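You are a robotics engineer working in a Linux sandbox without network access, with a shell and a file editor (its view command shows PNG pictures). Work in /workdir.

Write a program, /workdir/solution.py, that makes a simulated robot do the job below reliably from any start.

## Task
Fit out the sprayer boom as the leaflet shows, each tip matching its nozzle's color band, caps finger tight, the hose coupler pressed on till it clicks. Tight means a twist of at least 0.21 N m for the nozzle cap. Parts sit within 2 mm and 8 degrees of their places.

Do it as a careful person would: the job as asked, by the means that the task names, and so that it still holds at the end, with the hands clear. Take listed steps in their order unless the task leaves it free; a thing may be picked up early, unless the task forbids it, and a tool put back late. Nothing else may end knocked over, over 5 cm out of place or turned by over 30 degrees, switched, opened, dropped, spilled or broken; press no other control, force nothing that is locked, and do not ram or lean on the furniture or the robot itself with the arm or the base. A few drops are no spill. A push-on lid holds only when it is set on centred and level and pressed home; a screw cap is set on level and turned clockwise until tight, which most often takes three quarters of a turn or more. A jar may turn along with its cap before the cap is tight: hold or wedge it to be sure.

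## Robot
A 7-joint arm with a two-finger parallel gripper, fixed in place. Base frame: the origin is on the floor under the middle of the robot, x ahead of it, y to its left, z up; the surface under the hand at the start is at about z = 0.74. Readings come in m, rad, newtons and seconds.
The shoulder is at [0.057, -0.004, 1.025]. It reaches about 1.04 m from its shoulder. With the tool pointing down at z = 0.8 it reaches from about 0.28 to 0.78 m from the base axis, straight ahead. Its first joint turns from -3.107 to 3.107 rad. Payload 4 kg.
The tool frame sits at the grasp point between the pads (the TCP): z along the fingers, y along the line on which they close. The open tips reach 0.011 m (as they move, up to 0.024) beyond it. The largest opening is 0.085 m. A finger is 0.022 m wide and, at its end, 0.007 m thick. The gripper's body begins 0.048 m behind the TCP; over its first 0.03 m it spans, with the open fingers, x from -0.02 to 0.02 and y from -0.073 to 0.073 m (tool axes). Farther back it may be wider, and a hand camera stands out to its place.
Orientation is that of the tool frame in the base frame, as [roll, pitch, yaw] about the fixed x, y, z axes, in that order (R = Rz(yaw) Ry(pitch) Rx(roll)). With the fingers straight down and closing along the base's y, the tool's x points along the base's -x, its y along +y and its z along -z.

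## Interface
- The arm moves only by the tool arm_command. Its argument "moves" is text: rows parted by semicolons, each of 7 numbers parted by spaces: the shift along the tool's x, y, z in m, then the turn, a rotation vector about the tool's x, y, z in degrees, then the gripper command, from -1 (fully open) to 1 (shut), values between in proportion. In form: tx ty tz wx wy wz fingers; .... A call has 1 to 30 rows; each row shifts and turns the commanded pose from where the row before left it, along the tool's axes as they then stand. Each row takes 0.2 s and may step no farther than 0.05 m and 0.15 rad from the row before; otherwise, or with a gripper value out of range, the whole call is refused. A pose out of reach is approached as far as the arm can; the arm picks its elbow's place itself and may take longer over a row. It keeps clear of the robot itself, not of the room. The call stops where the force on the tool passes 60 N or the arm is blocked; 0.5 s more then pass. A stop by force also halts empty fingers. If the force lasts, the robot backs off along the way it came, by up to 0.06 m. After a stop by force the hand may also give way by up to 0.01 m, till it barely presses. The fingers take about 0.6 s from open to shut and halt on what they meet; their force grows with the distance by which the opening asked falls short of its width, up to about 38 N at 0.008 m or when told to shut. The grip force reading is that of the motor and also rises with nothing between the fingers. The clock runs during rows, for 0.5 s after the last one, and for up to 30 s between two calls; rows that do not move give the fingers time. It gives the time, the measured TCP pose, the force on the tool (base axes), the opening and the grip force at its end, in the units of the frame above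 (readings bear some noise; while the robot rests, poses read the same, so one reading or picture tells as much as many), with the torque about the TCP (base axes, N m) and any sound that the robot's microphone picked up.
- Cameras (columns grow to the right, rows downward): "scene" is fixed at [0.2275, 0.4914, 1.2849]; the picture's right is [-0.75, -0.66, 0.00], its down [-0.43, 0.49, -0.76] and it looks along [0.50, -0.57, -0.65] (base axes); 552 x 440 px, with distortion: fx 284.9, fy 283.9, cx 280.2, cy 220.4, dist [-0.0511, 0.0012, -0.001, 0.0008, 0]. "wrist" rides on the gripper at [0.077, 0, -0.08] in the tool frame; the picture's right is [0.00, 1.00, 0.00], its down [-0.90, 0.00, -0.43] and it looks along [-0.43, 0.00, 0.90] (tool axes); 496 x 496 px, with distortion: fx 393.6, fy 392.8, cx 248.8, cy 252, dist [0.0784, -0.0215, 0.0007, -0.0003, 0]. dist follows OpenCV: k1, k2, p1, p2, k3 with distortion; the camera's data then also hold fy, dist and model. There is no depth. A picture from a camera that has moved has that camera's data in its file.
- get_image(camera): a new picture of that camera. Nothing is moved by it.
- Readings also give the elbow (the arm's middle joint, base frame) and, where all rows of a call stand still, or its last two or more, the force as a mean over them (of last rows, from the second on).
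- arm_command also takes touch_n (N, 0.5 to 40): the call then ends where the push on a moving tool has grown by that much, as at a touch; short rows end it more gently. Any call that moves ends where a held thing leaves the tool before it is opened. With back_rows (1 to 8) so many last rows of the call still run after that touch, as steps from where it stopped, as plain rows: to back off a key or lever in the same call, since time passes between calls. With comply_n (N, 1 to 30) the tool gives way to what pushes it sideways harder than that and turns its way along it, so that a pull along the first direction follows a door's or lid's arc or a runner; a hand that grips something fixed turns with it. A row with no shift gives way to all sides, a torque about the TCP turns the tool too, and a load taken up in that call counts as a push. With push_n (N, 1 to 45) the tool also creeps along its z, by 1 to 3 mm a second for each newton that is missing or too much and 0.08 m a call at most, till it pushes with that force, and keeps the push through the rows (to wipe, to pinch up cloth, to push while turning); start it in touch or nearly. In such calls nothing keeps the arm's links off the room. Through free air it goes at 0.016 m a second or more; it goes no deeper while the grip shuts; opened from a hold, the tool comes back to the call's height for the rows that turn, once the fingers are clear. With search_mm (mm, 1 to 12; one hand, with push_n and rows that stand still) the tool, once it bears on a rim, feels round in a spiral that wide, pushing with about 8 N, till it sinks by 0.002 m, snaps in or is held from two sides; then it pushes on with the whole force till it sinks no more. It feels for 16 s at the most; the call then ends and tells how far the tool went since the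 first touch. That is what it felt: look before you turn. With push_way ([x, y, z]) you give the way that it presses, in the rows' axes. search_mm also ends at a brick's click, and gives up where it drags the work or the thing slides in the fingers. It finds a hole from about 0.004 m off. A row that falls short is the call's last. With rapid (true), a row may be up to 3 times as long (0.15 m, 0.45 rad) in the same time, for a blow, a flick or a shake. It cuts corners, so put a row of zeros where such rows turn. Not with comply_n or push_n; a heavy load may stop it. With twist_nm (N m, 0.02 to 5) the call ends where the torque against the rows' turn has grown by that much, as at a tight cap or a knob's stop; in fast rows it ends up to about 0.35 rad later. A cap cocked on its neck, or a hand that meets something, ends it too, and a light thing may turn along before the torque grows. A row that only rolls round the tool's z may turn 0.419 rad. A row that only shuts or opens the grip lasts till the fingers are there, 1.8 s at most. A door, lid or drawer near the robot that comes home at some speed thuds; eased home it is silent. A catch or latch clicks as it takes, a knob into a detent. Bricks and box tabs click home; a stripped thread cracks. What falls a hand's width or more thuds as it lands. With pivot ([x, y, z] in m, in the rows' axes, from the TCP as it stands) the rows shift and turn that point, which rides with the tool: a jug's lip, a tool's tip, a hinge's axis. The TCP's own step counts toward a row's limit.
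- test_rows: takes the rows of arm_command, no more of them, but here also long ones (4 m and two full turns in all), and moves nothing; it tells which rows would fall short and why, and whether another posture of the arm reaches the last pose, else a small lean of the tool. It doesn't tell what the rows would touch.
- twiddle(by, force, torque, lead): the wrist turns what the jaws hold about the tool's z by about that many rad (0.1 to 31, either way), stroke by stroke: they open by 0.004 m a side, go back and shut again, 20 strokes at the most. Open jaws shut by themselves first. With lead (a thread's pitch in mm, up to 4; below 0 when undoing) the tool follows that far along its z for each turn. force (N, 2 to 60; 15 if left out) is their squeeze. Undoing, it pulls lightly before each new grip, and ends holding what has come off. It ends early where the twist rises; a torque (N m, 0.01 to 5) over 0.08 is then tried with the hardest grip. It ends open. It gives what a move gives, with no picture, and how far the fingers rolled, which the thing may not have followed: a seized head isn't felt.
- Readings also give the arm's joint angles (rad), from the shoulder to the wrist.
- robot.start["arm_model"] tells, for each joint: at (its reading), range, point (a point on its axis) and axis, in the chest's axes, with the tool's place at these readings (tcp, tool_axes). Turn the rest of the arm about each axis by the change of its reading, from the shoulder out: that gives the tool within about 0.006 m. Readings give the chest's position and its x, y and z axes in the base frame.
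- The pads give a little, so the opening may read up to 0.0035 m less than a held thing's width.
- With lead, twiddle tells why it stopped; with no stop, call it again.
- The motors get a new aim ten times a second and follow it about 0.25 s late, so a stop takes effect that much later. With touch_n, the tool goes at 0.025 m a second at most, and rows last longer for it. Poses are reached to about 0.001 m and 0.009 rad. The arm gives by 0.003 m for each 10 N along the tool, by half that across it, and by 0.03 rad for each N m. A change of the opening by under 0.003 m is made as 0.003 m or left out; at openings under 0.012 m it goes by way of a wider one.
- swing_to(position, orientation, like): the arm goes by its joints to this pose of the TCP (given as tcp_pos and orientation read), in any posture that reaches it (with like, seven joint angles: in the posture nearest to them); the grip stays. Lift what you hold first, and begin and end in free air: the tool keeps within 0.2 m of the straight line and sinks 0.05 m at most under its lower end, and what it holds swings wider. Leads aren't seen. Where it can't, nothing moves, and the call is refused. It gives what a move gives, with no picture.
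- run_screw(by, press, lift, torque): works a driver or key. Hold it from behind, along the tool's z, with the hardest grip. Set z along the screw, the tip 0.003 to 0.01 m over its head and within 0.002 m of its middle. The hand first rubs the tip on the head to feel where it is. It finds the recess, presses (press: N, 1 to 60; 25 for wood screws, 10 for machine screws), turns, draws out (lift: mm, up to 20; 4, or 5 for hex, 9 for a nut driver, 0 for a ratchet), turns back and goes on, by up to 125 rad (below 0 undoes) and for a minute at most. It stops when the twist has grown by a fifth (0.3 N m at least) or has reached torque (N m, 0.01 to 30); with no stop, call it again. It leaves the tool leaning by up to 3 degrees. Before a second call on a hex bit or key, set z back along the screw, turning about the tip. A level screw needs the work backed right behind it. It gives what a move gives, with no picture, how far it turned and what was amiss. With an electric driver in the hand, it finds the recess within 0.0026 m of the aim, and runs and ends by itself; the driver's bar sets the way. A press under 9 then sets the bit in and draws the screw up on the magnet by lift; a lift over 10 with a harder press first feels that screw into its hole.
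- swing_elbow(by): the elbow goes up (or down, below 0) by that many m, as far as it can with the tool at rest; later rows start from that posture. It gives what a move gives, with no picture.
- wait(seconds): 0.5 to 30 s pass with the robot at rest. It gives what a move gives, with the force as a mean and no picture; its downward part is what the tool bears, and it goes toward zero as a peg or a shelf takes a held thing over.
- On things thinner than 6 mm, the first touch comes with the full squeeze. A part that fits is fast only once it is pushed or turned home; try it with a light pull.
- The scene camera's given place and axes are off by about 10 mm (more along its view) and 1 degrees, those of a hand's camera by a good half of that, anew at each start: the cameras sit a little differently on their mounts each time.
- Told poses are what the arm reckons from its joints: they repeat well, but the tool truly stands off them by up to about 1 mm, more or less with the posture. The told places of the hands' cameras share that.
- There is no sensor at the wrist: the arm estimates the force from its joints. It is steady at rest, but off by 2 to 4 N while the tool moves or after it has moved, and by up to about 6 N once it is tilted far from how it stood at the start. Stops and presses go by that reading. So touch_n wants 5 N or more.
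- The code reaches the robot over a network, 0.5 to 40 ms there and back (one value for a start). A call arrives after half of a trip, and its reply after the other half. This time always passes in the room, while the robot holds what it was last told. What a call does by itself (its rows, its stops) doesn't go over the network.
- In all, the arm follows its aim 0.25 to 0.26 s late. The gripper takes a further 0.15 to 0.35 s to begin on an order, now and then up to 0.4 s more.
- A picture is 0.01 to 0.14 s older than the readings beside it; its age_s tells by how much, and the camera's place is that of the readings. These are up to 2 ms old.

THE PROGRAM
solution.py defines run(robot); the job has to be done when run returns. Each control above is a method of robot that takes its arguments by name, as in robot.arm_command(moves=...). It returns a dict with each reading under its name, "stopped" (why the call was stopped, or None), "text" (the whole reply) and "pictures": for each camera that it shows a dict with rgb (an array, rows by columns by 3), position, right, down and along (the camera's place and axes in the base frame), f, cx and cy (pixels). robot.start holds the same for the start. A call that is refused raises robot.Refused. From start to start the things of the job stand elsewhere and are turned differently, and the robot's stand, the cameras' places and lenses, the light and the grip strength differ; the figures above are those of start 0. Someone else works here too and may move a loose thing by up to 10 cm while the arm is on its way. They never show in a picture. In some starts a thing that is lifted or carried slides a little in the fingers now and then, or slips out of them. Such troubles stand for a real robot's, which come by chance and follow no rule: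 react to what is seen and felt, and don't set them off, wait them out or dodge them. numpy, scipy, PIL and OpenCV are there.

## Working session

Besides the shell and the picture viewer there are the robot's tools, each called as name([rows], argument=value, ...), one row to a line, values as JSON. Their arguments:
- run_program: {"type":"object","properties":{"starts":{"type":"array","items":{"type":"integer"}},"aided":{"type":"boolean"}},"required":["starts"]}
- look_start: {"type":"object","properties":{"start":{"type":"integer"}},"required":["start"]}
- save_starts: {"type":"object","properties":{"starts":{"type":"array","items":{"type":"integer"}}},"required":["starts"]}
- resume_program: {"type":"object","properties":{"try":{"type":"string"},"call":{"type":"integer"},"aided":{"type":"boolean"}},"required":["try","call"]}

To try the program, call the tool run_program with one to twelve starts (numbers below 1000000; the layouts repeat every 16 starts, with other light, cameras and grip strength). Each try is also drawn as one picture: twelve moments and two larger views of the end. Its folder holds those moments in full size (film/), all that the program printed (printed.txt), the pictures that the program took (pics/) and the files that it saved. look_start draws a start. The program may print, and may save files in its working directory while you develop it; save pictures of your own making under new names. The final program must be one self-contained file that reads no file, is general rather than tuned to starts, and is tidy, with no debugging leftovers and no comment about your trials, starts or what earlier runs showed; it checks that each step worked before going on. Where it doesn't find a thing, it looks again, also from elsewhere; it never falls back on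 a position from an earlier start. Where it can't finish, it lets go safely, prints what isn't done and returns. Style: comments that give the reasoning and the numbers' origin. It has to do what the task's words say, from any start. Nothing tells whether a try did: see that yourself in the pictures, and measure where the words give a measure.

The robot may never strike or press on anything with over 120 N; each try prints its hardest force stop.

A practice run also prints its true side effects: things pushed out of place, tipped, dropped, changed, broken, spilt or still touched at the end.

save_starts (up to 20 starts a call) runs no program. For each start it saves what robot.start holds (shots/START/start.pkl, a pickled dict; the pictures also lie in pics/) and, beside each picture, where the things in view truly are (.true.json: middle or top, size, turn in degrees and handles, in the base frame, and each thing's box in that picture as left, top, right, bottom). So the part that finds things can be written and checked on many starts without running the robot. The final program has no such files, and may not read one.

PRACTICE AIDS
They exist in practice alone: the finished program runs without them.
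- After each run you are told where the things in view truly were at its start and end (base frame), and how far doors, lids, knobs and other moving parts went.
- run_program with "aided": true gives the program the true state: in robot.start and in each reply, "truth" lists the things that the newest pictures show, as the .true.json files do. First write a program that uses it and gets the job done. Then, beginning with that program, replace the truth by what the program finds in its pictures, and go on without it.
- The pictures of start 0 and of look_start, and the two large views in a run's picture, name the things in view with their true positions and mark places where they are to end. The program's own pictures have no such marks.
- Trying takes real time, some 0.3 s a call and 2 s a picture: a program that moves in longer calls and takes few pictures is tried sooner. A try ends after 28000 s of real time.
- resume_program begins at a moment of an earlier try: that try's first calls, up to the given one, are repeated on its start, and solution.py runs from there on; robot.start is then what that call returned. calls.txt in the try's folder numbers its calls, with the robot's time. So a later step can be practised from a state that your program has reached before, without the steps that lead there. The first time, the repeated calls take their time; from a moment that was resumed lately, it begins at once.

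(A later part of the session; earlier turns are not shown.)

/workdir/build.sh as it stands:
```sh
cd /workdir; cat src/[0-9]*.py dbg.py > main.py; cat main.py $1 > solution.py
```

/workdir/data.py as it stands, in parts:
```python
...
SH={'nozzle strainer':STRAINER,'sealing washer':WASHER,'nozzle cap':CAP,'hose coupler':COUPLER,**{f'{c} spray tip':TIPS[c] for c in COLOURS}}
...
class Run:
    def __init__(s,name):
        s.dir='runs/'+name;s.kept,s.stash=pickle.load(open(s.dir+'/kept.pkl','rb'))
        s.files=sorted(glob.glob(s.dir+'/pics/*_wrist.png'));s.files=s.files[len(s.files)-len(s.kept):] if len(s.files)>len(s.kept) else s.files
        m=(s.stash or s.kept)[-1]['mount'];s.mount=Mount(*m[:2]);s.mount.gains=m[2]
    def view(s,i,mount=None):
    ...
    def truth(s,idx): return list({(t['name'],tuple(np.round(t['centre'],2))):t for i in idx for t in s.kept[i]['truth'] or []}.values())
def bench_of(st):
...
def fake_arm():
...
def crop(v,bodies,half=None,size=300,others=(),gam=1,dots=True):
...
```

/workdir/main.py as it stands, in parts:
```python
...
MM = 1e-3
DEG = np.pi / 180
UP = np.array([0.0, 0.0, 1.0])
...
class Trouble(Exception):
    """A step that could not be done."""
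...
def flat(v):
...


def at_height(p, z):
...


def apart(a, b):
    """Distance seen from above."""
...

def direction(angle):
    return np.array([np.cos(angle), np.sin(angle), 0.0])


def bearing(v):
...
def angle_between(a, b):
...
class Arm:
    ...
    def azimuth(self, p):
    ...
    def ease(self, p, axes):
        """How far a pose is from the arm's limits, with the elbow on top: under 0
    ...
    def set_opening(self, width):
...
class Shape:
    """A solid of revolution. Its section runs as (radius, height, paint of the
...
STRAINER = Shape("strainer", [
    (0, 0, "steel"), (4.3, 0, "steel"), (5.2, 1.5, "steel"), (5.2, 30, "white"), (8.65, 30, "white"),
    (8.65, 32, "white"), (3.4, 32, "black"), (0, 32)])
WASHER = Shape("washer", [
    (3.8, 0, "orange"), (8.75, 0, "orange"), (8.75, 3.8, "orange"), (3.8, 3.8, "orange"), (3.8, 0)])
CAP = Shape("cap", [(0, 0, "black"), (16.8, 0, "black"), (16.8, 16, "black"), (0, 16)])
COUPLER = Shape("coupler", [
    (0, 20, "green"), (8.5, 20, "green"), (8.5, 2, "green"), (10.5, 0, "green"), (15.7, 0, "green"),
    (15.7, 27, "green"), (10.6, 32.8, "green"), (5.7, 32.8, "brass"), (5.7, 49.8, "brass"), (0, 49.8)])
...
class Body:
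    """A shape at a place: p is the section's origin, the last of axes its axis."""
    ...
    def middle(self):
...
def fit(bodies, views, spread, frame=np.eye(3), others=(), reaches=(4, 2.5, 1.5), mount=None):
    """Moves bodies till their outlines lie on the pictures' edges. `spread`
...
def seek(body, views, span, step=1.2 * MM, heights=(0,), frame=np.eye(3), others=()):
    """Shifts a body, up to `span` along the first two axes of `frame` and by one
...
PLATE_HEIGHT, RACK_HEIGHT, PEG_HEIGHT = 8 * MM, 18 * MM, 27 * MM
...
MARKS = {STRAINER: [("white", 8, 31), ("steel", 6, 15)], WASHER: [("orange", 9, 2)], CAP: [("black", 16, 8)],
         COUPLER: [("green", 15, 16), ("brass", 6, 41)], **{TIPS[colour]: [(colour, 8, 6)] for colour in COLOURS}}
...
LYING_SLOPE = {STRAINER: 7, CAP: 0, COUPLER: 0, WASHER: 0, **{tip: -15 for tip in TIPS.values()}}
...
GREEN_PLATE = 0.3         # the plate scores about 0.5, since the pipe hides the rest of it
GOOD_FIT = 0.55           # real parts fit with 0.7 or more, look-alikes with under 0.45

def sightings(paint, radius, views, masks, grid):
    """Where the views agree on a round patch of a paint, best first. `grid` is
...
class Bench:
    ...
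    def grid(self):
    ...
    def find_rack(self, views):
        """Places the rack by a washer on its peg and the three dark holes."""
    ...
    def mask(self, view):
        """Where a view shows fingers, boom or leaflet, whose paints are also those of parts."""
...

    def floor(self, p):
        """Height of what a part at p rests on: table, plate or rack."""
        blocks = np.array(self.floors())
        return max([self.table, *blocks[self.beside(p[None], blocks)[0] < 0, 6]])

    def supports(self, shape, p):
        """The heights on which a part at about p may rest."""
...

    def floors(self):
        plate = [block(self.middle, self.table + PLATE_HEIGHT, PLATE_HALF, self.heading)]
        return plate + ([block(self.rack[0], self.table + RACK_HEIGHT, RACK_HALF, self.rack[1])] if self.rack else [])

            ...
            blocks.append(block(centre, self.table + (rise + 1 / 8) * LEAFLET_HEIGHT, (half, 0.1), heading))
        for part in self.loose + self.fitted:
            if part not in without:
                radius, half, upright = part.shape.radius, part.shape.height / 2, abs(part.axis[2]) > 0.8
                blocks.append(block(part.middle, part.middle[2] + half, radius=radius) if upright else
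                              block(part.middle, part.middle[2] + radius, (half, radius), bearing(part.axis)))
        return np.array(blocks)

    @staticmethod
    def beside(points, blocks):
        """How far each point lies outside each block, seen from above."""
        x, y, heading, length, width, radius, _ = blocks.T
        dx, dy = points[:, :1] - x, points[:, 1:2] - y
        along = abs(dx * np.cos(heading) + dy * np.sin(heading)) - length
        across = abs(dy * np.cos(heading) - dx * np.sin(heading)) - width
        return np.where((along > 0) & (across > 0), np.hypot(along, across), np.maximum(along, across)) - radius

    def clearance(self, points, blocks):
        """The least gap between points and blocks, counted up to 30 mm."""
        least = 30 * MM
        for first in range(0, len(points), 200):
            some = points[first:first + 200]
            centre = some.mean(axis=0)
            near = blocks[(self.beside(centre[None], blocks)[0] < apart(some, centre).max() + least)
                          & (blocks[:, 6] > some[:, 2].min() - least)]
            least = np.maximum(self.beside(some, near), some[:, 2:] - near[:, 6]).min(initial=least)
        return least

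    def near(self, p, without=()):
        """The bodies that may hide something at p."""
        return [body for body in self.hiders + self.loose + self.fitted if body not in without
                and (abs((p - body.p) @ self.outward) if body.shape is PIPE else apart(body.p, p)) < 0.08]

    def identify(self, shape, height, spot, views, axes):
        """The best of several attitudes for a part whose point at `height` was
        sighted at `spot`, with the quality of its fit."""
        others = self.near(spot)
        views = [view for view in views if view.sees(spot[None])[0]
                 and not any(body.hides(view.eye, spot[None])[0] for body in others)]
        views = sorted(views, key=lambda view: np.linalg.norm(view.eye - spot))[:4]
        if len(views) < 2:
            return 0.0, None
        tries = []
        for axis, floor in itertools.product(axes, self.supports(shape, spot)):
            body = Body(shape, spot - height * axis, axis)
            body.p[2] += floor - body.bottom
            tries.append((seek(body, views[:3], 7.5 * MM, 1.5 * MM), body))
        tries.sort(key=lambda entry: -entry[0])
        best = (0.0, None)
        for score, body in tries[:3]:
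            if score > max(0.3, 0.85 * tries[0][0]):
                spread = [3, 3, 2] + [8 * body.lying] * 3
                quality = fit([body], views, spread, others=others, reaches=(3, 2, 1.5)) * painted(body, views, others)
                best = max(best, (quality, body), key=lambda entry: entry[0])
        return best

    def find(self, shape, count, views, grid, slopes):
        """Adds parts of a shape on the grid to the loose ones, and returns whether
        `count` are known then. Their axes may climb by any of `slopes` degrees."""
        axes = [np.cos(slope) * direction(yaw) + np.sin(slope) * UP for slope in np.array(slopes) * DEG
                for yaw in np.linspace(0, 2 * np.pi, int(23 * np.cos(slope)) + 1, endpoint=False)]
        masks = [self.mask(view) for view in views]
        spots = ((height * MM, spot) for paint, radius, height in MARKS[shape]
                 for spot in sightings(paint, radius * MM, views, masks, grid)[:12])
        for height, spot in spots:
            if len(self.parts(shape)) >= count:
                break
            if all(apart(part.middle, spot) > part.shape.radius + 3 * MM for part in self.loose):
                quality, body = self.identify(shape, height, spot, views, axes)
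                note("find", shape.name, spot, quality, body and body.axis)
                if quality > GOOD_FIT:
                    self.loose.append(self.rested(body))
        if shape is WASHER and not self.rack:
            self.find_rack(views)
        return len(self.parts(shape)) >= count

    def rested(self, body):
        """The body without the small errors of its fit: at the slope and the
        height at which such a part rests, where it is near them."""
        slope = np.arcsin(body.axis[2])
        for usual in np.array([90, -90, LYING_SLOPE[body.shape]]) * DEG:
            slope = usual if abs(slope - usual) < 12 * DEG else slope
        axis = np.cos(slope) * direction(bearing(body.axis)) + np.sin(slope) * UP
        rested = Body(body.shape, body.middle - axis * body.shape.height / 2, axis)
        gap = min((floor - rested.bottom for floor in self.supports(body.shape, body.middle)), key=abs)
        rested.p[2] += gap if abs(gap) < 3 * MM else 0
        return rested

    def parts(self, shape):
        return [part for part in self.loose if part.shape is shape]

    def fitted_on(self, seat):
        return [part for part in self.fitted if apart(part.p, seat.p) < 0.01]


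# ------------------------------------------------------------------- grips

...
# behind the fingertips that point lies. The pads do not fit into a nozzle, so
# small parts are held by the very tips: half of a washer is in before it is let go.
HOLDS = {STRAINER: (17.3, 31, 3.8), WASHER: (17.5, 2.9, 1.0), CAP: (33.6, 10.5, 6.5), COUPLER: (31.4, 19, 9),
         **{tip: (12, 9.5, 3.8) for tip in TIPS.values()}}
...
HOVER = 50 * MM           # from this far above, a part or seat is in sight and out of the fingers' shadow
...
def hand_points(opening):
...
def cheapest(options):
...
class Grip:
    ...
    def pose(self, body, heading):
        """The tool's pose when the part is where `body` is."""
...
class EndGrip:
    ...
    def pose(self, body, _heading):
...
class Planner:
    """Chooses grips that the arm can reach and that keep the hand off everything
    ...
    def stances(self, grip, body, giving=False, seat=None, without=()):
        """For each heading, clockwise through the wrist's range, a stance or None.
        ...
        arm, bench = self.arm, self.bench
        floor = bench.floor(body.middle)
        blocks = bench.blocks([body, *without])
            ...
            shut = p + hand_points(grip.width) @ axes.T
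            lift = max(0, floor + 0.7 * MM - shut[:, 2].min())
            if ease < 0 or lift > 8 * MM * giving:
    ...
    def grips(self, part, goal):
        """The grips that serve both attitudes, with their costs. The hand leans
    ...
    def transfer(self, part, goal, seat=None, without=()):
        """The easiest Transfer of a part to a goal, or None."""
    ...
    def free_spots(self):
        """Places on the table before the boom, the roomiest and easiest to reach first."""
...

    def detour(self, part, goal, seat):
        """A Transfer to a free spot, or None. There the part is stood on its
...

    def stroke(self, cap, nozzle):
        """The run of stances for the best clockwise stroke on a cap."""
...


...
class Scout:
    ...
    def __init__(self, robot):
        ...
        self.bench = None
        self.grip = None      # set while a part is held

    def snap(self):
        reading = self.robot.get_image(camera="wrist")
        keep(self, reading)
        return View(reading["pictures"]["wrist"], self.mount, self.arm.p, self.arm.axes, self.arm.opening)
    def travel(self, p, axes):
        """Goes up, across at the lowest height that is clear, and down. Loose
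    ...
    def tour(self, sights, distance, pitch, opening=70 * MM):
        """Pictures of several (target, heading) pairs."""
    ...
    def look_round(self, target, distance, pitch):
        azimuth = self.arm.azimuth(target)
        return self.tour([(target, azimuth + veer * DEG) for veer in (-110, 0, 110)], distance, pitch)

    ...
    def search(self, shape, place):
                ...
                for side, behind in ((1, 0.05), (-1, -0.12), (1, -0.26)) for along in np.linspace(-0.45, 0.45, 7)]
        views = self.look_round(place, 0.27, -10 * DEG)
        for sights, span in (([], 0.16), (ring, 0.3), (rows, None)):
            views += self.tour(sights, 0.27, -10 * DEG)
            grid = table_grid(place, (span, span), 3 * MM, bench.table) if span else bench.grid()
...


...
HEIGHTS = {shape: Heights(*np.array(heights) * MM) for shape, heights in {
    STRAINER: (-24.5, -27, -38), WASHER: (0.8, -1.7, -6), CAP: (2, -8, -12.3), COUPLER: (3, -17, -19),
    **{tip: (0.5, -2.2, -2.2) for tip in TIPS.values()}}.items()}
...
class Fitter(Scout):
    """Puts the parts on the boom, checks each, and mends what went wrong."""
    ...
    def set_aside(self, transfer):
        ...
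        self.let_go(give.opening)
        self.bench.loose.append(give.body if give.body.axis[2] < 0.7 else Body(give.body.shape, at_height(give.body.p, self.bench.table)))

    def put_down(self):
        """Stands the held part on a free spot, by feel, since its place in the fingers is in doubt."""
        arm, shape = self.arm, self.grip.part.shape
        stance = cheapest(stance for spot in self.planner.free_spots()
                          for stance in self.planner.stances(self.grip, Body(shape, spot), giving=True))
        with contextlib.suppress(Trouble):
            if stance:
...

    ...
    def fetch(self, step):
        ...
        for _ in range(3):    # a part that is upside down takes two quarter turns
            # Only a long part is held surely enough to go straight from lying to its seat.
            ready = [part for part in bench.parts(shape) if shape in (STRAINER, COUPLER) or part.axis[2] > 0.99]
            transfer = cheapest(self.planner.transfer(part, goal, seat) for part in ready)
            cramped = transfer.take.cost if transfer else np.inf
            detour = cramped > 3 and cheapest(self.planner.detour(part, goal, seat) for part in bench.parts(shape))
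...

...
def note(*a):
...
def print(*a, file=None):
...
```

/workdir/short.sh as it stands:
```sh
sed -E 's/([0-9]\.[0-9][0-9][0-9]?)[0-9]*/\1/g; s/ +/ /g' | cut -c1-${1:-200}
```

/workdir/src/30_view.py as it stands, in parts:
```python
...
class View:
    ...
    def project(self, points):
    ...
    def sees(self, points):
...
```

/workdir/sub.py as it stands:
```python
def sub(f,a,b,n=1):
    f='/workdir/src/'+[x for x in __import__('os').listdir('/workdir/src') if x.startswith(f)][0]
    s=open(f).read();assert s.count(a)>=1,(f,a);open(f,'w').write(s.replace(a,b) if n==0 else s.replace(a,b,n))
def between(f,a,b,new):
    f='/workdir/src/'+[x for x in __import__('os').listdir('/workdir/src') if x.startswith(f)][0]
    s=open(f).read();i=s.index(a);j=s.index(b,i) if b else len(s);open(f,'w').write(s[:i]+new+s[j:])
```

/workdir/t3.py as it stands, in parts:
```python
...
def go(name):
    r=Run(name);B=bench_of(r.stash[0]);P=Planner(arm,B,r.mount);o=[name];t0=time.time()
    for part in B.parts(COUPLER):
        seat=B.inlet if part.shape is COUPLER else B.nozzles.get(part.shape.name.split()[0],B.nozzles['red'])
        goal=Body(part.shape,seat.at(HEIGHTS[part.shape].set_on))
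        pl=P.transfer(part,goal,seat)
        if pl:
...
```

```bash
cd /workdir && python - <<'E'
from sub import *
sub('35','(8.75, 0, "orange"), (8.75, 3.8, "orange")','(8.6, 0, "orange"), (8.6, 3.8, "orange")')
sub('10','''def direction(angle):
    return np.array([np.cos(angle), np.sin(angle), 0.0])''','''def direction(angle, slope=0.0):
    return np.array([np.cos(angle) * np.cos(slope), np.sin(angle) * np.cos(slope), np.sin(slope)])''')
between('50','    def find(self','    def parts(','''    def find(self, shape, count, views, grid, slopes):
        """Adds parts of a shape on the grid to the loose ones, and returns whether
        `count` are known then. Their axes may climb by any of `slopes` degrees."""
        axes = [direction(yaw, slope) for slope in np.array(slopes) * DEG if slope >= 0 or shape is not WASHER
                for yaw in np.linspace(0, 2 * np.pi, int(23 * np.cos(slope)) + 1, endpoint=False)]
        masks = [self.mask(view) for view in views]

        def wanted(p):
            return (len(self.parts(shape)) < count
                    and all(apart(part.middle, p) > part.shape.radius + 3 * MM for part in self.loose))

        doubtful = []
        for paint, radius, height in MARKS[shape]:
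            for spot in filter(wanted, sightings(paint, radius * MM, views, masks, grid)[:12]):
                quality, body = self.identify(shape, height * MM, spot, views, axes)
                note("find", shape.name, spot, quality, body and body.axis)
                if quality > SURE_FIT:
                    self.loose.append(self.rested(body))
                elif quality > GOOD_FIT:
                    doubtful.append((quality, body))
        for _, body in sorted(doubtful, key=lambda entry: -entry[0]):
            if wanted(body.middle):
                self.loose.append(self.rested(body))
        if shape is WASHER and not self.rack:
            self.find_rack(views)
        return len(self.parts(shape)) >= count

    def rested(self, body):
        """The body without the small errors of its fit: at the slope and the
        height at which such a part rests, where it is near them."""
        axis = -body.axis if body.shape is WASHER and body.axis[2] < 0 else body.axis      # both faces are alike
        slope = np.pi / 2 - angle_between(UP, axis)
        for usual in np.array([90, -90, LYING_SLOPE[body.shape]]) * DEG:
            slope = usual if abs(slope - usual) < 11 * DEG else slope
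        axis = direction(bearing(axis), slope)
        rested = Body(body.shape, body.middle - axis * body.shape.height / 2, axis)
        gap = min((floor - rested.bottom for floor in self.supports(body.shape, body.middle)), key=abs)
        rested.p[2] += gap if abs(gap) < 3 * MM else 0
        return rested

''')
sub('50','GOOD_FIT = 0.55           # real parts fit with 0.7 or more, look-alikes with under 0.45','GOOD_FIT, SURE_FIT = 0.55, 0.75       # a real part fits with about 0.9, a look-alike seldom with 0.5')
sub('60','''# small parts are held by the very tips: half of a washer is in before it is let go.''','''# small parts are held by the very tips; a washer squeezes out unless they span its edge.''')
sub('60','WASHER: (17.5, 2.9, 1.0)','WASHER: (17.5, 1.9, 1.7)')
sub('60','floor + 0.7 * MM - shut','floor + 0.1 * MM - shut')
between('60','    def detour(','    def stroke(','''    @staticmethod
    def rests(shape, spot, slope):
        """A part on a spot, with its axis climbing by `slope` degrees, pointing all ways."""
        for yaw in range(0, 1 if slope == 90 else 360, 30):
            rest = Body(shape, spot, direction(yaw * DEG, slope * DEG))
            rest.p += flat(spot - rest.middle) + (spot[2] - rest.bottom) * UP
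            yield rest

    def put_away(self, grip):
        """A stance that stands the held part on a free spot, else lays it there, or None."""
        shape = grip.part.shape
        for slope, spot in itertools.product((90, LYING_SLOPE[shape]), self.free_spots()):
            stance = cheapest(stance for rest in self.rests(shape, spot, slope)
                              for stance in self.stances(grip, rest, giving=True))
            if stance:
                return stance
        return None

    def detour(self, part, goal, seat):
        """A Transfer to a free spot, or None. There the part is stood on its
        foot; else, if it is squat, let go at a slant from which it rights
        itself; else laid down so that it can be taken anew."""
        slopes = [90] + [65] * (part.shape not in (STRAINER, COUPLER)) + [LYING_SLOPE[part.shape]]
        for slope, spot in itertools.product(slopes, self.free_spots()):
            options = []
            for rest in self.rests(part.shape, spot, slope):
                first = self.transfer(part, rest)
                if first and slope < 45:
                    second = self.transfer(rest, goal, seat, [part])
                    first = second and first._replace(cost=second.cost + first.cost / 2)
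                options.append(first)
            if any(options):
                return cheapest(options)
        return None

    def direct(self, part, goal, seat):
        """A Transfer straight to a seat, or None."""
        if part.axis[2] < 0.99 and part.shape not in (STRAINER, COUPLER):
            return None       # a squat part's attitude shows too vaguely for that
        # Off a flat top a washer can only be taken plumb. Where the hand has to
        # lean to reach the nozzle, the washer leans with it and goes in edge first.
        slopes = (90, 78, 66) if part.shape is WASHER else (90,)
        inward = self.arm.azimuth(goal.p) + np.pi
        goals = (Body(part.shape, goal.p, direction(inward, slope * DEG)) for slope in slopes)
        return next(filter(None, (self.transfer(part, goal, seat) for goal in goals)), None)

''')
between('70','            # Only a long part','            cramped =','''            transfer = cheapest(self.planner.direct(part, goal, seat) for part in bench.parts(shape))
''')
sub('70','WASHER: (0.8, -1.7, -6)','WASHER: (2.5, 0, -6)')
between('70','        arm, shape = self.arm, self.grip.part.shape','        with contextlib','''        arm, stance = self.arm, self.planner.put_away(self.grip)
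''')
sub('70','"""Stands the held part on','"""Puts the held part on')
sub('70','''        self.bench.loose.append(give.body if give.body.axis[2] < 0.7 else Body(give.body.shape, at_height(give.body.p, self.bench.table)))
''','''        upright = Body(give.body.shape, at_height(give.body.p, self.bench.table))
        self.bench.loose.append(upright if give.body.axis[2] > 0.7 else give.body)
''')
sub('65','''        azimuth = self.arm.azimuth(target)
        return self.tour([(target, azimuth + veer * DEG) for veer in (-110, 0, 110)], distance, pitch)''','''        azimuth = self.arm.azimuth(target) + next(self.veers)
        return self.tour([(target, azimuth + side * 110 * DEG) for side in (-1, 0, 1)], distance, pitch)''')
sub('65','''        self.grip = None      # set while a part is held
''','''        self.grip = None      # set while a part is held
        # A second look comes from elsewhere, past any glare or thing in the way.
        self.veers = itertools.cycle(np.array([0, 30, -30]) * DEG)
        self.pitches = itertools.cycle(np.array([0, -12]) * DEG)
''')
sub('65','''        views = self.look_round(place, 0.27, -10 * DEG)''','''        pitch = next(self.pitches)
        views = self.look_round(place, 0.27, pitch)''')
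sub('65','self.tour(sights, 0.27, -10 * DEG)','self.tour(sights, 0.27, pitch)')
E
cat > exp_drop.py <<'E'

# practice harness: lets each part fall once on its way
_set_on, _do = Fitter.set_on, Fitter.do
def set_on(self, step):
    arm = self.arm
    if not hasattr(self, 'rng'): self.rng = np.random.default_rng(int(arm.p.sum() * 1e6))
    if not hasattr(step, 'dropped'):
        step.dropped = True
        p, axes = step.stance.pose(HOVER)
        s = min(1, self.rng.uniform(0.1, 1.2))
        line = arm.line((at_height(arm.aim_p, p[2]), arm.aim_axes), (p, axes), step=5 * MM)
        q, ax = line[int(s * (len(line) - 1))]
        self.travel(q + flat(self.rng.normal(size=3)) * 3 * MM, ax)
        w = arm.width; arm.set_opening(w + 16 * MM); arm.set_opening(w)
        raise Trouble(f"DROP{s:.1f}")
    _set_on(self, step)
def do(self, step):
    if step.tries > 6:
        note("TROUBLE SKIP"); self.bench.fitted.append(step.part); self.lost.clear(); return
    _do(self, step)
Fitter.set_on, Fitter.do = set_on, do
MOST_TRIES = 14
E
sh build.sh exp_drop.py; sed -i 's/for part in B.parts(COUPLER):/for part in B.parts(WASHER)[:1]:/; s/pl=P.transfer(part,goal,seat)/part.p=P.free_spots()[0];pl=P.direct(part,goal,seat);o.append(str(pl and pl.give.body.axis))/' t3.py;  OMP_NUM_THREADS=1 python t3.py 026_start1 026_start11 020_start3 020_start8
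```

```text
026_start1 | [-0.2   0.36  0.91] | was -2/-9 0.0 0.2 | S-0:63 | S-10:27 | S-28:21 t 15
026_start11 | [-0.35 -0.2   0.91] | was -2/-9 0.0 0.2 | S-10:41 | S-10:29 | S-28:21 t 15
020_start3 | [-0.19 -0.09  0.98] | was -1/-8 0.1 1.7 | S-0:63 | S-10:35 | S-28:25 t 13
020_start8 | [-0.17 -0.13  0.98] | was -1/-8 0.0 0.3 | S-0:63 | S-0:63 | S-20:29 t 14
```

run_program(starts=[1,10,11,13], aided=true)

```text
start 1: the program ran to its end; ended at 3073 s after 1049 calls; force stops 0; side effects: none; picture: runs/027_start1/film.png
truly, at the start (base frame, m): sealing washer middle [0.402, -0.554, 0.769], turned 178.0 degrees; red spray tip middle [0.267, -0.527, 0.748], turned 99.0 degrees; nozzle strainer middle [0.224, -0.672, 0.764], turned -135.0 degrees; sealing washer middle [0.362, -0.552, 0.769], turned 178.0 degrees; yellow spray tip middle [0.206, -0.547, 0.748], turned 26.0 degrees; nozzle strainer middle [0.495, -0.494, 0.756], turned 14.0 degrees; sealing washer middle [0.322, -0.55, 0.769], turned 178.0 degrees; blue spray tip middle [0.007, -0.63, 0.748], turned -103.0 degrees; nozzle cap middle [0.4, -0.48, 0.748], turned 161.0 degrees; nozzle cap middle [0.01, -0.566, 0.748], turned -151.0 degrees; nozzle cap middle [0.148, -0.5, 0.748], turned -55.0 degrees; hose coupler middle [0.239, -0.611, 0.755], turned 27.0 degrees
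truly, at the end (base frame, m): yellow spray tip middle [0.25, -0.69, 0.83], turned -145.0 degrees; blue spray tip middle [0.06, -0.69, 0.83], turned -86.0 degrees; nozzle cap middle [0.44, -0.69, 0.824], turned 160.0 degrees; nozzle cap middle [0.114, -0.585, 0.748], turned -16.0 degrees; nozzle cap middle [0.25, -0.69, 0.824], turned 151.0 degrees; hose coupler middle [0.155, -0.69, 0.821], turned -171.0 degrees; leaflet middle [0.333, -0.897, 0.873], turned 177.0 degrees; nozzle rack middle [0.422, -0.554, 0.756], turned 178.0 degrees

start 10: the program crashed; ended at 1571 s after 538 calls; force stops 0; side effects: none; picture: runs/027_start10/film.png
truly, at the start (base frame, m): nozzle strainer middle [0.671, 0.412, 0.756], turned 72.0 degrees; sealing washer middle [0.476, 0.251, 0.769], turned -85.0 degrees; red spray tip middle [0.356, -0.052, 0.748], turned 98.0 degrees; nozzle strainer middle [0.352, 0.254, 0.756], turned -26.0 degrees; sealing washer middle [0.479, 0.211, 0.769], turned -85.0 degrees; yellow spray tip middle [0.487, 0.076, 0.748], turned 158.0 degrees; nozzle strainer middle [0.373, 0.194, 0.756], turned 74.0 degrees; sealing washer middle [0.483, 0.171, 0.769], turned -85.0 degrees; blue spray tip middle [0.534, 0.339, 0.748], turned 167.0 degrees; nozzle cap middle [0.36, 0.06, 0.748], turned -177.0 degrees; nozzle cap middle [0.613, -0.147, 0.748], turned -142.0 degrees; nozzle cap middle [0.436, -0.164, 0.748], turned 144.0 degrees; hose coupler middle [0.488, -0.026, 0.755], turned 36.0 degrees; nozzle rack middle [0.474, 0.271, 0.756], turned -85.0 degrees
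truly, at the end (base frame, m): sealing washer middle [0.449, 0.522, 0.748], turned -69.0 degrees; nozzle cap middle [0.59, 0.34, 0.824], turned -168.0 degrees; nozzle cap middle [0.613, -0.147, 0.748], turned -142.0 degrees; nozzle cap middle [0.391, 0.031, 0.748], turned 170.0 degrees; hose coupler middle [0.488, -0.026, 0.755], turned 36.0 degrees; nozzle rack middle [0.474, 0.271, 0.756], turned -85.0 degrees; leaflet middle [0.809, 0.27, 0.873], turned -92.0 degrees
Traceback (most recent call last):
  File "solution.py", line 1712, in run
    fitter.rise()
    ~~~~~~~~~~~^^
  File "solution.py", line 1483, in rise
    return arm.move(*arm.within_reach(arm.aim_p + HOVER * UP, arm.aim_axes), step=12 * MM)
           ~~~~~~~~^^^^^^^^^^^^^^^^^^^^^^^^^^^^^^^^^^^^^^^^^^^^^^^^^^^^^^^^^^^^^^^^^^^^^^^
  File "solution.py", line 212, in move
    return self.follow(poses + [end], **options)
           ~~~~~~~~~~~^^^^^^^^^^^^^^^^^^^^^^^^^^
  File "solution.py", line 188, in follow
    self._note(self.robot.arm_command(moves="; ".join(row[0] for row in batch), **options))
               ~~~~~~~~~~~~~~~~~~~~~~^^^^^^^^^^^^^^^^^^^^^^^^^^^^^^^^^^^^^^^^^^^^^^^^^^^^^
Refused: 1.004706 is not a number from -1 to 1

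start 11: the program ran to its end; ended at 3282 s after 1219 calls; force stops 0; side effects: none; picture: runs/027_start11/film.png
truly, at the start (base frame, m): nozzle strainer middle [0.659, 0.449, 0.756], turned -179.0 degrees; sealing washer middle [0.631, 0.367, 0.769], turned -87.0 degrees; red spray tip middle [0.69, 0.294, 0.748], turned 14.0 degrees; nozzle strainer middle [0.5, 0.398, 0.756], turned -43.0 degrees; sealing washer middle [0.633, 0.327, 0.769], turned -87.0 degrees; yellow spray tip middle [0.554, -0.005, 0.748], turned 151.0 degrees; nozzle strainer middle [0.654, 0.139, 0.756], turned -46.0 degrees; sealing washer middle [0.635, 0.287, 0.769], turned -87.0 degrees; blue spray tip middle [0.535, 0.062, 0.748], turned 131.0 degrees; nozzle cap middle [0.671, -0.053, 0.748], turned -167.0 degrees; nozzle cap middle [0.527, 0.307, 0.748], turned 45.0 degrees; nozzle cap middle [0.511, 0.127, 0.748], turned 122.0 degrees; hose coupler middle [0.637, 0.196, 0.755], turned -95.0 degrees
truly, at the end (base frame, m): sealing washer middle [0.684, 0.372, 0.742], turned -80.0 degrees; red spray tip middle [0.74, 0.39, 0.834], turned 5.0 degrees; yellow spray tip middle [0.74, 0.2, 0.828], turned 164.0 degrees; nozzle strainer middle [0.506, 0.172, 0.747], turned -12.0 degrees; sealing washer middle [0.477, 0.391, 0.749], turned -55.0 degrees; blue spray tip middle [0.74, 0.01, 0.83], turned -167.0 degrees; nozzle cap middle [0.65, 0.208, 0.748], turned 106.0 degrees; nozzle cap middle [0.74, 0.39, 0.828], turned 31.0 degrees; nozzle cap middle [0.634, 0.239, 0.748], turned -136.0 degrees; hose coupler middle [0.74, 0.105, 0.821], turned -172.0 degrees; leaflet middle [0.958, 0.202, 0.873], turned -107.0 degrees; nozzle rack middle [0.631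, 0.387, 0.756], turned -87.0 degrees

start 13: the program ran to its end; ended at 2771 s after 990 calls; force stops 0; side effects: sb cap1 on the floor; picture: runs/027_start13/film.png
truly, at the start (base frame, m): nozzle strainer middle [0.446, 0.415, 0.756], turned 168.0 degrees; sealing washer middle [0.57, 0.25, 0.769], turned -90.0 degrees; red spray tip middle [0.576, 0.116, 0.748], turned -145.0 degrees; nozzle strainer middle [0.768, 0.157, 0.756], turned -27.0 degrees; sealing washer middle [0.57, 0.21, 0.769], turned -90.0 degrees; yellow spray tip middle [0.465, 0.191, 0.748], turned -83.0 degrees; nozzle strainer middle [0.666, 0.421, 0.756], turned -131.0 degrees; sealing washer middle [0.57, 0.17, 0.769], turned -90.0 degrees; blue spray tip middle [0.594, 0.024, 0.748], turned 32.0 degrees; nozzle cap middle [0.634, 0.214, 0.748], turned -163.0 degrees; nozzle cap middle [0.605, -0.03, 0.748], turned -164.0 degrees; nozzle cap middle [0.533, -0.035, 0.748], turned -172.0 degrees; hose coupler middle [0.624, -0.173, 0.755], turned -94.0 degrees; nozzle rack middle [0.57, 0.27, 0.756], turned -90.0 degrees
truly, at the end (base frame, m):
```

```bash
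cd /workdir; cat > lg.sh <<'E'
for d in "$@"; do echo "== $d"; grep -E "^the |^TROUBLE|^PRINT (Giv|The)|detour" runs/$d/log.txt | sed -E 's/^the ([a-z]+ )?([a-z]{3})[a-z]* on the ([a-z]).*pitch (-?[0-9]+).*/\2>\3\4/; s/^TROUBLE (the (red |blue |yellow )?[a-z]+ )?/!/; s/ detour.*/det/; s/is not where it was seen/moved/; s/Not done.*//; s/lies where it cannot be taken/NOGRIP/; s/is not between the pads/pads/; s/has slid in the fingers/slid/; s/no .* is to be seen/UNSEEN/; s/is not [io]n (its|the) .*/notin/; s/stood askew/askew/; s/did not go onto its seat/noseat/; s/met something.*/met/; s/PRINT The boom.*/DONE/' | uniq -c | sed -E 's/^ *1 //; s/^ *([0-9]+) /\1x/' | tr '\n' ' ' | cut -c1-1500; echo; done
E
sh lg.sh $(cd runs; ls -d 027*)
```

```text
== 027_start1
str>r-25 !DROP0.4 str>r-25 was>r-25 !DROP1.0 !notin was>r-25 tip>r-25 !pads tip>r-25 !DROP1.0 cap>r-20 !DROP0.3 cap>r-20 str>b-5 !DROP0.3 str>b52 !NOGRIP det str>y36 !moved str>y-47 !DROP0.2 str>y52 was>b-5 !DROP0.2 5x!NOGRIP !SKIP 5x!NOGRIP det !a move ended early (stopped in row 11: the held thing left the tool; the commanded pose is now the measured one) !SKIP tip>b-5 !DROP0.7 !notin tip>b-5 tip>y-10 !DROP0.5 2xdet tip>y-10 !moved tip>y-10 !askew det tip>y-10 !moved tip>y-10 cap>b-5 !DROP0.5 det !moved det !moved cap>b-5 !noseat det !moved det !moved !SKIP 2xdet !moved 2xdet cap>y-10 !DROP0.3 2xdet cap>y-10 cou>i40 !DROP0.7 !notin cou>i-15 DONE 

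== 027_start10
str>r0 !DROP0.6 str>r0 was>r0 !DROP0.4 was>r0 tip>r0 !DROP0.7 5x!NOGRIP !SKIP cap>r0 !DROP0.3 cap>r0 !slid cap>r0 str>b10 !DROP1.0 !notin str>b52 det !moved 4x!NOGRIP !UNSEEN !SKIP was>b0 !DROP0.7 det !pads det PRINT Giving up, since 1.004706 is not a number from -1 to 1.  

== 027_start11
str>r-20 !DROP0.6 str>r-20 was>r-20 !DROP0.4 was>r-20 tip>r-15 !DROP0.4 !NOGRIP det tip>r-25 cap>r-20 !DROP0.5 cap>r-20 !askew cap>r-20 !noseat !askew !UNSEEN !SKIP cap>r-20 !moved cap>r-20 !noseat !SKIP !NOGRIP !SKIP str>b-5 !DROP0.8 !notin str>b-10 str>y36 !DROP1.0 was>b-5 !DROP0.7 det !met det !met det !met det !met det !met !SKIP det !met det !met det !met det !met det !met det !met !SKIP tip>b-5 !DROP0.4 det tip>b-5 !moved tip>b-5 tip>y-10 !DROP0.9 !notin tip>y-10 cap>b-5 !DROP0.1 det !moved det !moved 2xdet cap>b-5 !moved !NOGRIP cap>b-5 !moved !SKIP 2xdet cap>y-10 !DROP0.7 cap>y-10 !moved !NOGRIP !UNSEEN !SKIP cou>i45 !moved det cou>i45 !DROP0.5 det !met det !met det cou>i45 DONE 

== 027_start13
str>r-5 !DROP0.3 str>r-10 was>r-5 !DROP0.3 was>r-5 tip>r-5 !DROP0.4 tip>r-5 cap>r-5 !DROP1.0 !notin cap>r-5 str>b-15 !DROP0.6 5x!NOGRIP !SKIP 6x!NOGRIP !SKIP was>b0 !DROP0.2 was>b0 was>y0 !moved 3x!NOGRIP was>y0 !moved was>y0 !moved !SKIP tip>b0 !DROP0.2 tip>b0 tip>y0 !DROP0.7 det tip>y0 !askew tip>y0 cap>b0 !DROP0.6 !notin det !moved !NOGRIP cap>b0 !moved !UNSEEN !SKIP !NOGRIP !UNSEEN !SKIP cou>i45 !DROP0.4 det cou>i45 DONE 
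```

```bash
cd /workdir; cat > t13.py <<'E'
from data import *
# found parts against truth
for name in sys.argv[1:]:
    r=Run(name);print(name,'wall %.0f cpu %.0f'%(r.kept[-1]['wall'],r.kept[-1]['cpu']),len(r.kept));last=None
    for st in r.stash:
        if st['tag']!='found': continue
        b=body(st['more'][0]);B=bench_of(st);F=np.stack([direction(B.heading),B.outward,UP],1)
        T=[t for t in r.truth(range(st['n']-3,st['n'])) if SH.get(t['name']) is b.shape and np.linalg.norm(t['centre']-b.middle)<.02] or [t for t in r.truth(range(max(0,st['n']-30),st['n'])) if SH.get(t['name']) is b.shape]
        t=min(T,key=lambda t:np.linalg.norm(t['centre']-b.middle))
        if last is not None and np.linalg.norm(b.middle-last)<.002: continue
        last=b.middle;tilt=angle_between(UP,b.axis)/DEG;e=np.linalg.norm(t['centre']-b.middle)*1e3
        if tilt>5 or t['tilt']>5 or e>3: print(f"  {st['n']-1} {b.shape.name.split()[-1][:3]} {((b.middle-B.middle)@F*1e3).round()} e{e:.0f} tilt {tilt:.0f}/{t['tilt']:.0f}",end=' |')
    print()
E
python t13.py $(cd runs; ls -d 027*) | sed 's/\. / /g; s/  */ /g'
```

```text
027_start1 wall 8444 cpu 4865 241Traceback (most recent call last):
  File "/workdir/t13.py", line 12, in <module>
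    if tilt>5 or t['tilt']>5 or e>3: print(f"  {st['n']-1} {b.shape.name.split()[-1][:3]} {((b.middle-B.middle)@F*1e3).round()} e{e:.0f} tilt {tilt:.0f}/{t['tilt']:.0f}",end=' |')
                                     ~~~~~^^^^^^^^^^^^^^^^^^^^^^^^^^^^^^^^^^^^^^^^^^^^^^^^^^^^^^^^^^^^^^^^^^^^^^^^^^^^^^^^^^^^^^^^^^^^^^^^^^^^^^^^^^^^^^^^^^^^^^^^^^^^^^^^^^^^^^^^^
TypeError: print() got an unexpected keyword argument 'end'
```

```bash
cd /workdir && echo "from builtins import print" >> data.py; python t13.py $(cd runs; ls -d 027*) | sed 's/\. / /g; s/  */ /g'
```

```text
027_start1 wall 8444 cpu 4865 241
 51 str [-30 -14 25.] e5 tilt 18/0 | 78 cap [ 5 -139 8.] e1 tilt 180/0 | 84 str [-85 -64 7.] e1 tilt 83/83 | 96 str [ 129 -119 25.] e2 tilt 83/91 | 101 str [-135 -196 7.] e1 tilt 83/83 | 105 str [-127 -145 7.] e1 tilt 83/83 | 115 was [ 33 -113 2.] e1 tilt 0/180 | 121 was [ 33 -113 2.] e1 tilt 0/180 | 127 was [ 33 -113 2.] e1 tilt 0/180 | 167 tip [-48 -82 7.] e1 tilt 105/104 | 182 tip [ -98 -206 7.] e1 tilt 105/104 | 197 cap [-259 -108 8.] e0 tilt 180/180 | 214 cap [-100 -200 8.] e121 tilt 180/0 | 230 cap [-222 -148 8.] e1 tilt 180/180 |
027_start10 wall 3486 cpu 1250 164
 24 str [131 -69 7.] e2 tilt 83/83 | 37 was [ 373 -140 9.] e2 tilt 90/90 | 44 tip [141 -60 7.] e1 tilt 105/104 | 65 cap [-119 -199 8.] e1 tilt 180/0 | 78 str [-318 -3 7.] e2 tilt 83/82 | 115 str [ 84 -55 7.] e1 tilt 83/83 | 158 was [ -58 -211 -1.] e6 tilt 0/180 | 162 was [ 372 -141 9.] e1 tilt 90/90 |
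027_start11 wall 7728 cpu 3823 338
 38 tip [131 -46 7.] e1 tilt 105/104 | 49 cap [ 39 -106 8.] e1 tilt 0/180 | 132 cap [ 41 -105 14.] e6 tilt 22/180 | 143 str [-255 -67 7.] e0 tilt 83/83 | 158 was [ 9 -178 9.] e1 tilt 90/90 | 173 tip [-131 -136 7.] e1 tilt 105/104 | 229 cap [ -40 -143 8.] e0 tilt 180/180 | 249 cap [ 39 -106 8.] e1 tilt 180/180 | 252 cap [ -69 -197 12.] e2 tilt 0/24 | 283 cap [ -70 -197 14.] e1 tilt 155/24 | 289 cap [ 39 -106 8.] e1 tilt 0/180 | 327 cou [ -3 -142 16.] e1 tilt 90/90 | 332 cou [-12 -48 16.] e1 tilt 90/89 |
027_start13 wall 5058 cpu 1764 291
 58 was [163 -87 2.] e1 tilt 0/180 | 78 cap [196 -56 3.] e82 tilt 180/0 | 84 str [-62 112 7.] e124 tilt 83/0 |Traceback (most recent call last):
  File "/workdir/t13.py", line 9, in <module>
    t=min(T,key=lambda t:np.linalg.norm(t['centre']-b.middle))
ValueError: min() iterable argument is empty
```

```bash
cd /workdir && cat > t14.py <<'E'
from data import *
# crops of found parts: run:start:idx
ims=[];lab=[]
for a in sys.argv[4:]:
    run,s,*idx=a.split(':');r=Run(f'{run}_start{s}')
    for i in map(int,idx):
        st=[x for x in r.stash if x['n']==i+1 and x['tag']=='found'][0];b=body(st['more'][0])
        v=min([v for v in map(r.view,range(i-8,i+1)) if v.sees(b.middle[None])[0]] or [r.view(i)],key=lambda v:np.linalg.norm(v.project(b.middle)-250))
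        ims.append(crop(v,[b],float(sys.argv[3])*MM,int(sys.argv[2]),gam=.6));lab.append(f"{s}:{i}")
grid(ims,'v/a.png',int(sys.argv[1]),labels=lab)
E
python t14.py 6 230 60 027:1:51:96:115:214 027:10:44:115:158 027:11:158:332 027:13:78:84; grep -A3 -m2 "detour" runs/027_start11/log.txt | tail -4 | sh short.sh 400 | sed 's/STOP.*got/STOP/'
```

```text
 detour 57.500 0.000 0.605 1.090 [0.619 0.079 0.743] [0. 0.422 0.906]
 relocate 159 washer 0.881 [ 0.263 -0.341 0. ]
 STOP stops so far: 1 stopped in row 9: the force on the tool changed by as much as was asked; the commanded pose now lies on the row's line, as far along [0.553 0.200 0.781] [-1.8 0.4 2.9] [-0.206, 0.834, -0.56, 2.019, -0.354, -0.052, 1.14]
TROUBLE the fingers met something on the way to the washer
```

View /workdir/v/a.png

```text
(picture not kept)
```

```bash
cd /workdir; for d in runs/027* runs/026_start13; do echo $d $(ls $d/pics/*wrist.png | wc -l) $(grep -c get_image $d/calls.txt); done; ls runs/027_start1/pics | grep png | tr '\n' ' ' | sed 's/_wrist.png//g' | cut -c1-600; ls runs/027_start1/pics | grep -v "png\|json"; cat runs/027_start1/pics/$(ls runs/027_start1/pics | grep json | tail -1) | head -c 500; df -h /workdir | tail -1
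```

```text
runs/027_start1 242 242
runs/027_start10 165 165
runs/027_start11 339 339
runs/027_start13 292 292
runs/026_start13 106 106
000_scene.png 000 002_scene.png 007 009 012 014 016 019 021 024 026 028 031 033 035 038 040 043 045 048 051 053 056 059 074 076 079 082 084 086 088 091 093 096 098 100 102 1058 105 107 1082 1084 1086 1088 1094 109 111 114 116 118 120 122 125 127 129 131 134 136 138 140 143 150 159 162 177 179 181 184 194 196 198 204 206 208 211 217 228 230 240 242 244 247 259 261 274 276 279 281 288 359 370 372 374 378 385 393 398 400 402 404 406 408 410 412 414 417 428 433 435 438 441 455 457 459 462 468 475 478 480 482 485 497 499 501 507 509 511 517 519 521 526 528 530 536 538 540 548 550 552 557 559 562 56
{"position": [0.2649, -0.7474, 0.9859], "right": [-0.9651, -0.2621, 0.0005], "down": [-0.2519, 0.9283, 0.2733], "along": [-0.0721, 0.2637, -0.962], "f": 393.6, "cx": 248.8, "cy": 252.0, "fy": 392.8, "dist": [0.0784, -0.0215, 0.0007, -0.0003, 0], "model": "radial", "age_s": 0.045}/dev/vda        252G  3.2G   78G   4% /
```

```bash
cd /workdir && sed -i "s|sorted(glob.glob(s.dir+'/pics/\*_wrist.png'))|sorted(glob.glob(s.dir+'/pics/*_wrist.png'),key=lambda f:int(os.path.basename(f).split('_')[0]))|" data.py && python t14.py 6 230 60 027:1:51:96:115:214 027:10:44:115:158 027:11:158:332 027:13:78:84
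```

```text
(no output)
```

View /workdir/v/a.png

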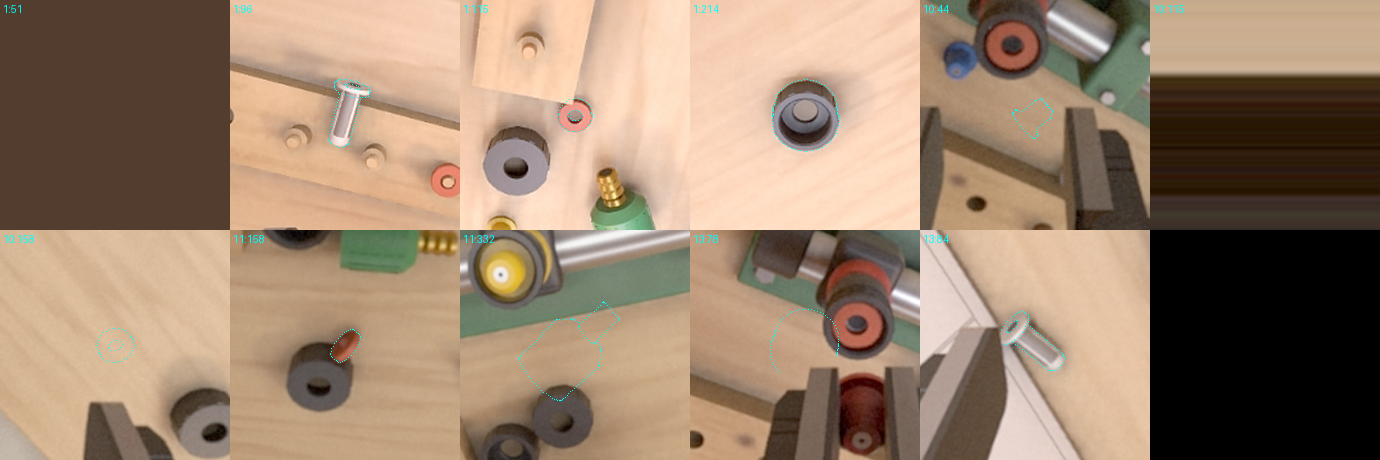

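```bash
cd /workdir && sed -i 's/range(i-8,i+1)/range(i-2,i+1)/' t14.py && python - <<'E'
from sub import *
sub('35','''COUPLER = Shape(''','''# Its holes are black on black and show too faintly to place it by, but they tell which way up it is.
HOLLOW_CAP = Shape("cap", [
    (13, 0, "white"), (16.8, 0, "white"), (16.8, 16, "white"), (6.4, 16, "steel"), (6.4, 13, "steel"),
    (13, 13, "steel"), (13, 0)])
COUPLER = Shape(''')
between('50','    def floor(self','    def floors(','''    def floor(self, p, below=np.inf):
        """Height of the top at p: table, plate or rack."""
        blocks = np.array(self.floors())
        return max([self.table, *blocks[(self.beside(p[None], blocks)[0] < 0) & (blocks[:, 6] < below), 6]])

    def supports(self, shape, p):
        """The heights on which a part at about p may rest; the rack is light and may have shifted."""
        floors = {self.floor(p + 7 * MM * direction(k * np.pi / 2)) for k in range(4)}
        return floors | ({self.table + PEG_HEIGHT} if shape is WASHER else set())

''')
sub('60','floor = bench.floor(body.middle)','floor = bench.floor(body.middle, below=body.bottom + 3 * MM)')
E
sh build.sh; cat > t15.py <<'E'
from data import *
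arm=fake_arm()
for a in sys.argv[1:]:
    run,s,i=a.split(':');r=Run(f'{run}_start{s}');st=[x for x in r.stash if x['n']==int(i)+1 and x['tag']=='found'][0]
    B=bench_of(st);P=Planner(arm,B,r.mount);part=B.loose[-1];F=np.stack([direction(B.heading),B.outward,UP],1)
    bl=B.blocks([part]);fl=B.floor(part.middle,part.bottom+.003);bl=bl[bl[:,6]>fl+MM];res=[];t0=time.time();n=0
    for c,g in P.grips(part,part):
        n+=any(P.stances(g,part))
        for h in bearing(part.axis)+np.array([0,np.pi]):
            p,ax=g.pose(part,h);pts=p+hand_points(g.width+4*MM)@ax.T
            if min(arm.ease(p,ax),arm.ease(p+HOVER*UP,ax))<0 or pts[:,2].min()<fl: continue
            d=np.maximum(B.beside(pts,bl),pts[:,2:]-bl[:,6]);k=np.unravel_index(d.argmin(),d.shape)
            res.append((round(d.min()*1e3,1),type(g).__name__,round(g.pitch/DEG),round(g.point[0]*1e3),str((hand_points(g.width+4*MM)[k[0]]*1e3).round()),str(((np.r_[bl[k[1],:2],bl[k[1],6]]-B.middle)@F*1e3).round())))
    print(a,((part.middle-B.middle)@F*1e3).round(),part.axis@F,'feasible',n,*(max(res) if res else []))
E
OMP_NUM_THREADS=1 python t15.py 027:1:96 027:1:115 027:10:44 027:10:115 027:11:38 027:13:84
cat > t16.py <<'E'
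from data import *
def go(name):
    r=Run(name);o=[];seen=[]
    for i in range(2,len(r.kept)):
        if not all(k['who'][0]=='look' for k in r.kept[i-2:i+1]): continue
        vs=None
        for t in r.kept[i]['truth']:
            c=np.array(t['centre'])
            if t['name']=='nozzle cap' and c[2]<.75 and t['tilt'] in (0,180) and sum(np.allclose(c,s) for s in seen)<(1 if t['tilt']==0 else 4):
                vs=vs or [r.view(j) for j in range(i-2,i+1)];w=[v for v in vs if v.sees(c[None])[0]]
                if len(w)<2: continue
                seen.append(c);b=Body(CAP,c-.008*UP)
                if fit([b],w,[2,2,2,0,0,0])<.55: continue
                s=[seek(Body(HOLLOW_CAP,b.middle-a*.008,a),w,0) for a in (UP,-UP)];o.append((t['tilt'],s[0]-s[1]))
    return o
if __name__=='__main__':
    from multiprocessing import Pool
    A=np.array(sum(Pool(2).map(go,sys.argv[1:]),[]))
    for t in (0,180): x=np.sort(A[A[:,0]==t,1]);print(t,len(x),x[:4],np.median(x),x[-6:])
E
OMP_NUM_THREADS=1 python t16.py $(cd runs; ls -d 027* 026* 020*)
```

```text
027:1:96 [ 129. -119.   25.] [-0.07  0.99  0.12] feasible 124 22.0 Grip 83 9 [ 12. -17.  -5.] [ 111. -136.   32.]
027:1:115 [  33. -113.    2.] [0. 0. 1.] feasible 0 -0.2 Grip 0 0 [12. 27.  9.] [   5. -139.   16.]
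027:10:44 [141. -60.   7.] [-0.3   0.92 -0.26] feasible 0 -0.3 EndGrip -30 -9 [-12. -10.   9.] [131. -69.  16.]
027:10:115 [ 84. -55.   7.] [0.6  0.79 0.12] feasible 0 -1.3 EndGrip -15 -9 [-20.  46. -15.] [ 0.  0. 38.]
027:11:38 [131. -46.   7.] [ 0.21 -0.94 -0.26] feasible 0 -0.4 Grip 60 -8 [ 11. -19.  24.] [142.   0.  51.]
027:13:84 [-62. 112.   7.] [-0.95  0.29  0.12] feasible 0 -8.3 EndGrip -30 -5 [11. 26. 23.] [  9. 223.  33.]
0 71 [0.22 0.22 0.22 0.23] 0.2718201496773256 [0.31 0.32 0.32 0.32 0.32 0.33]
180 10 [-0.11 -0.11 -0.11 -0.11] -0.09958180518531001 [-0.1  -0.1  -0.1  -0.09 -0.08  0.  ]
```

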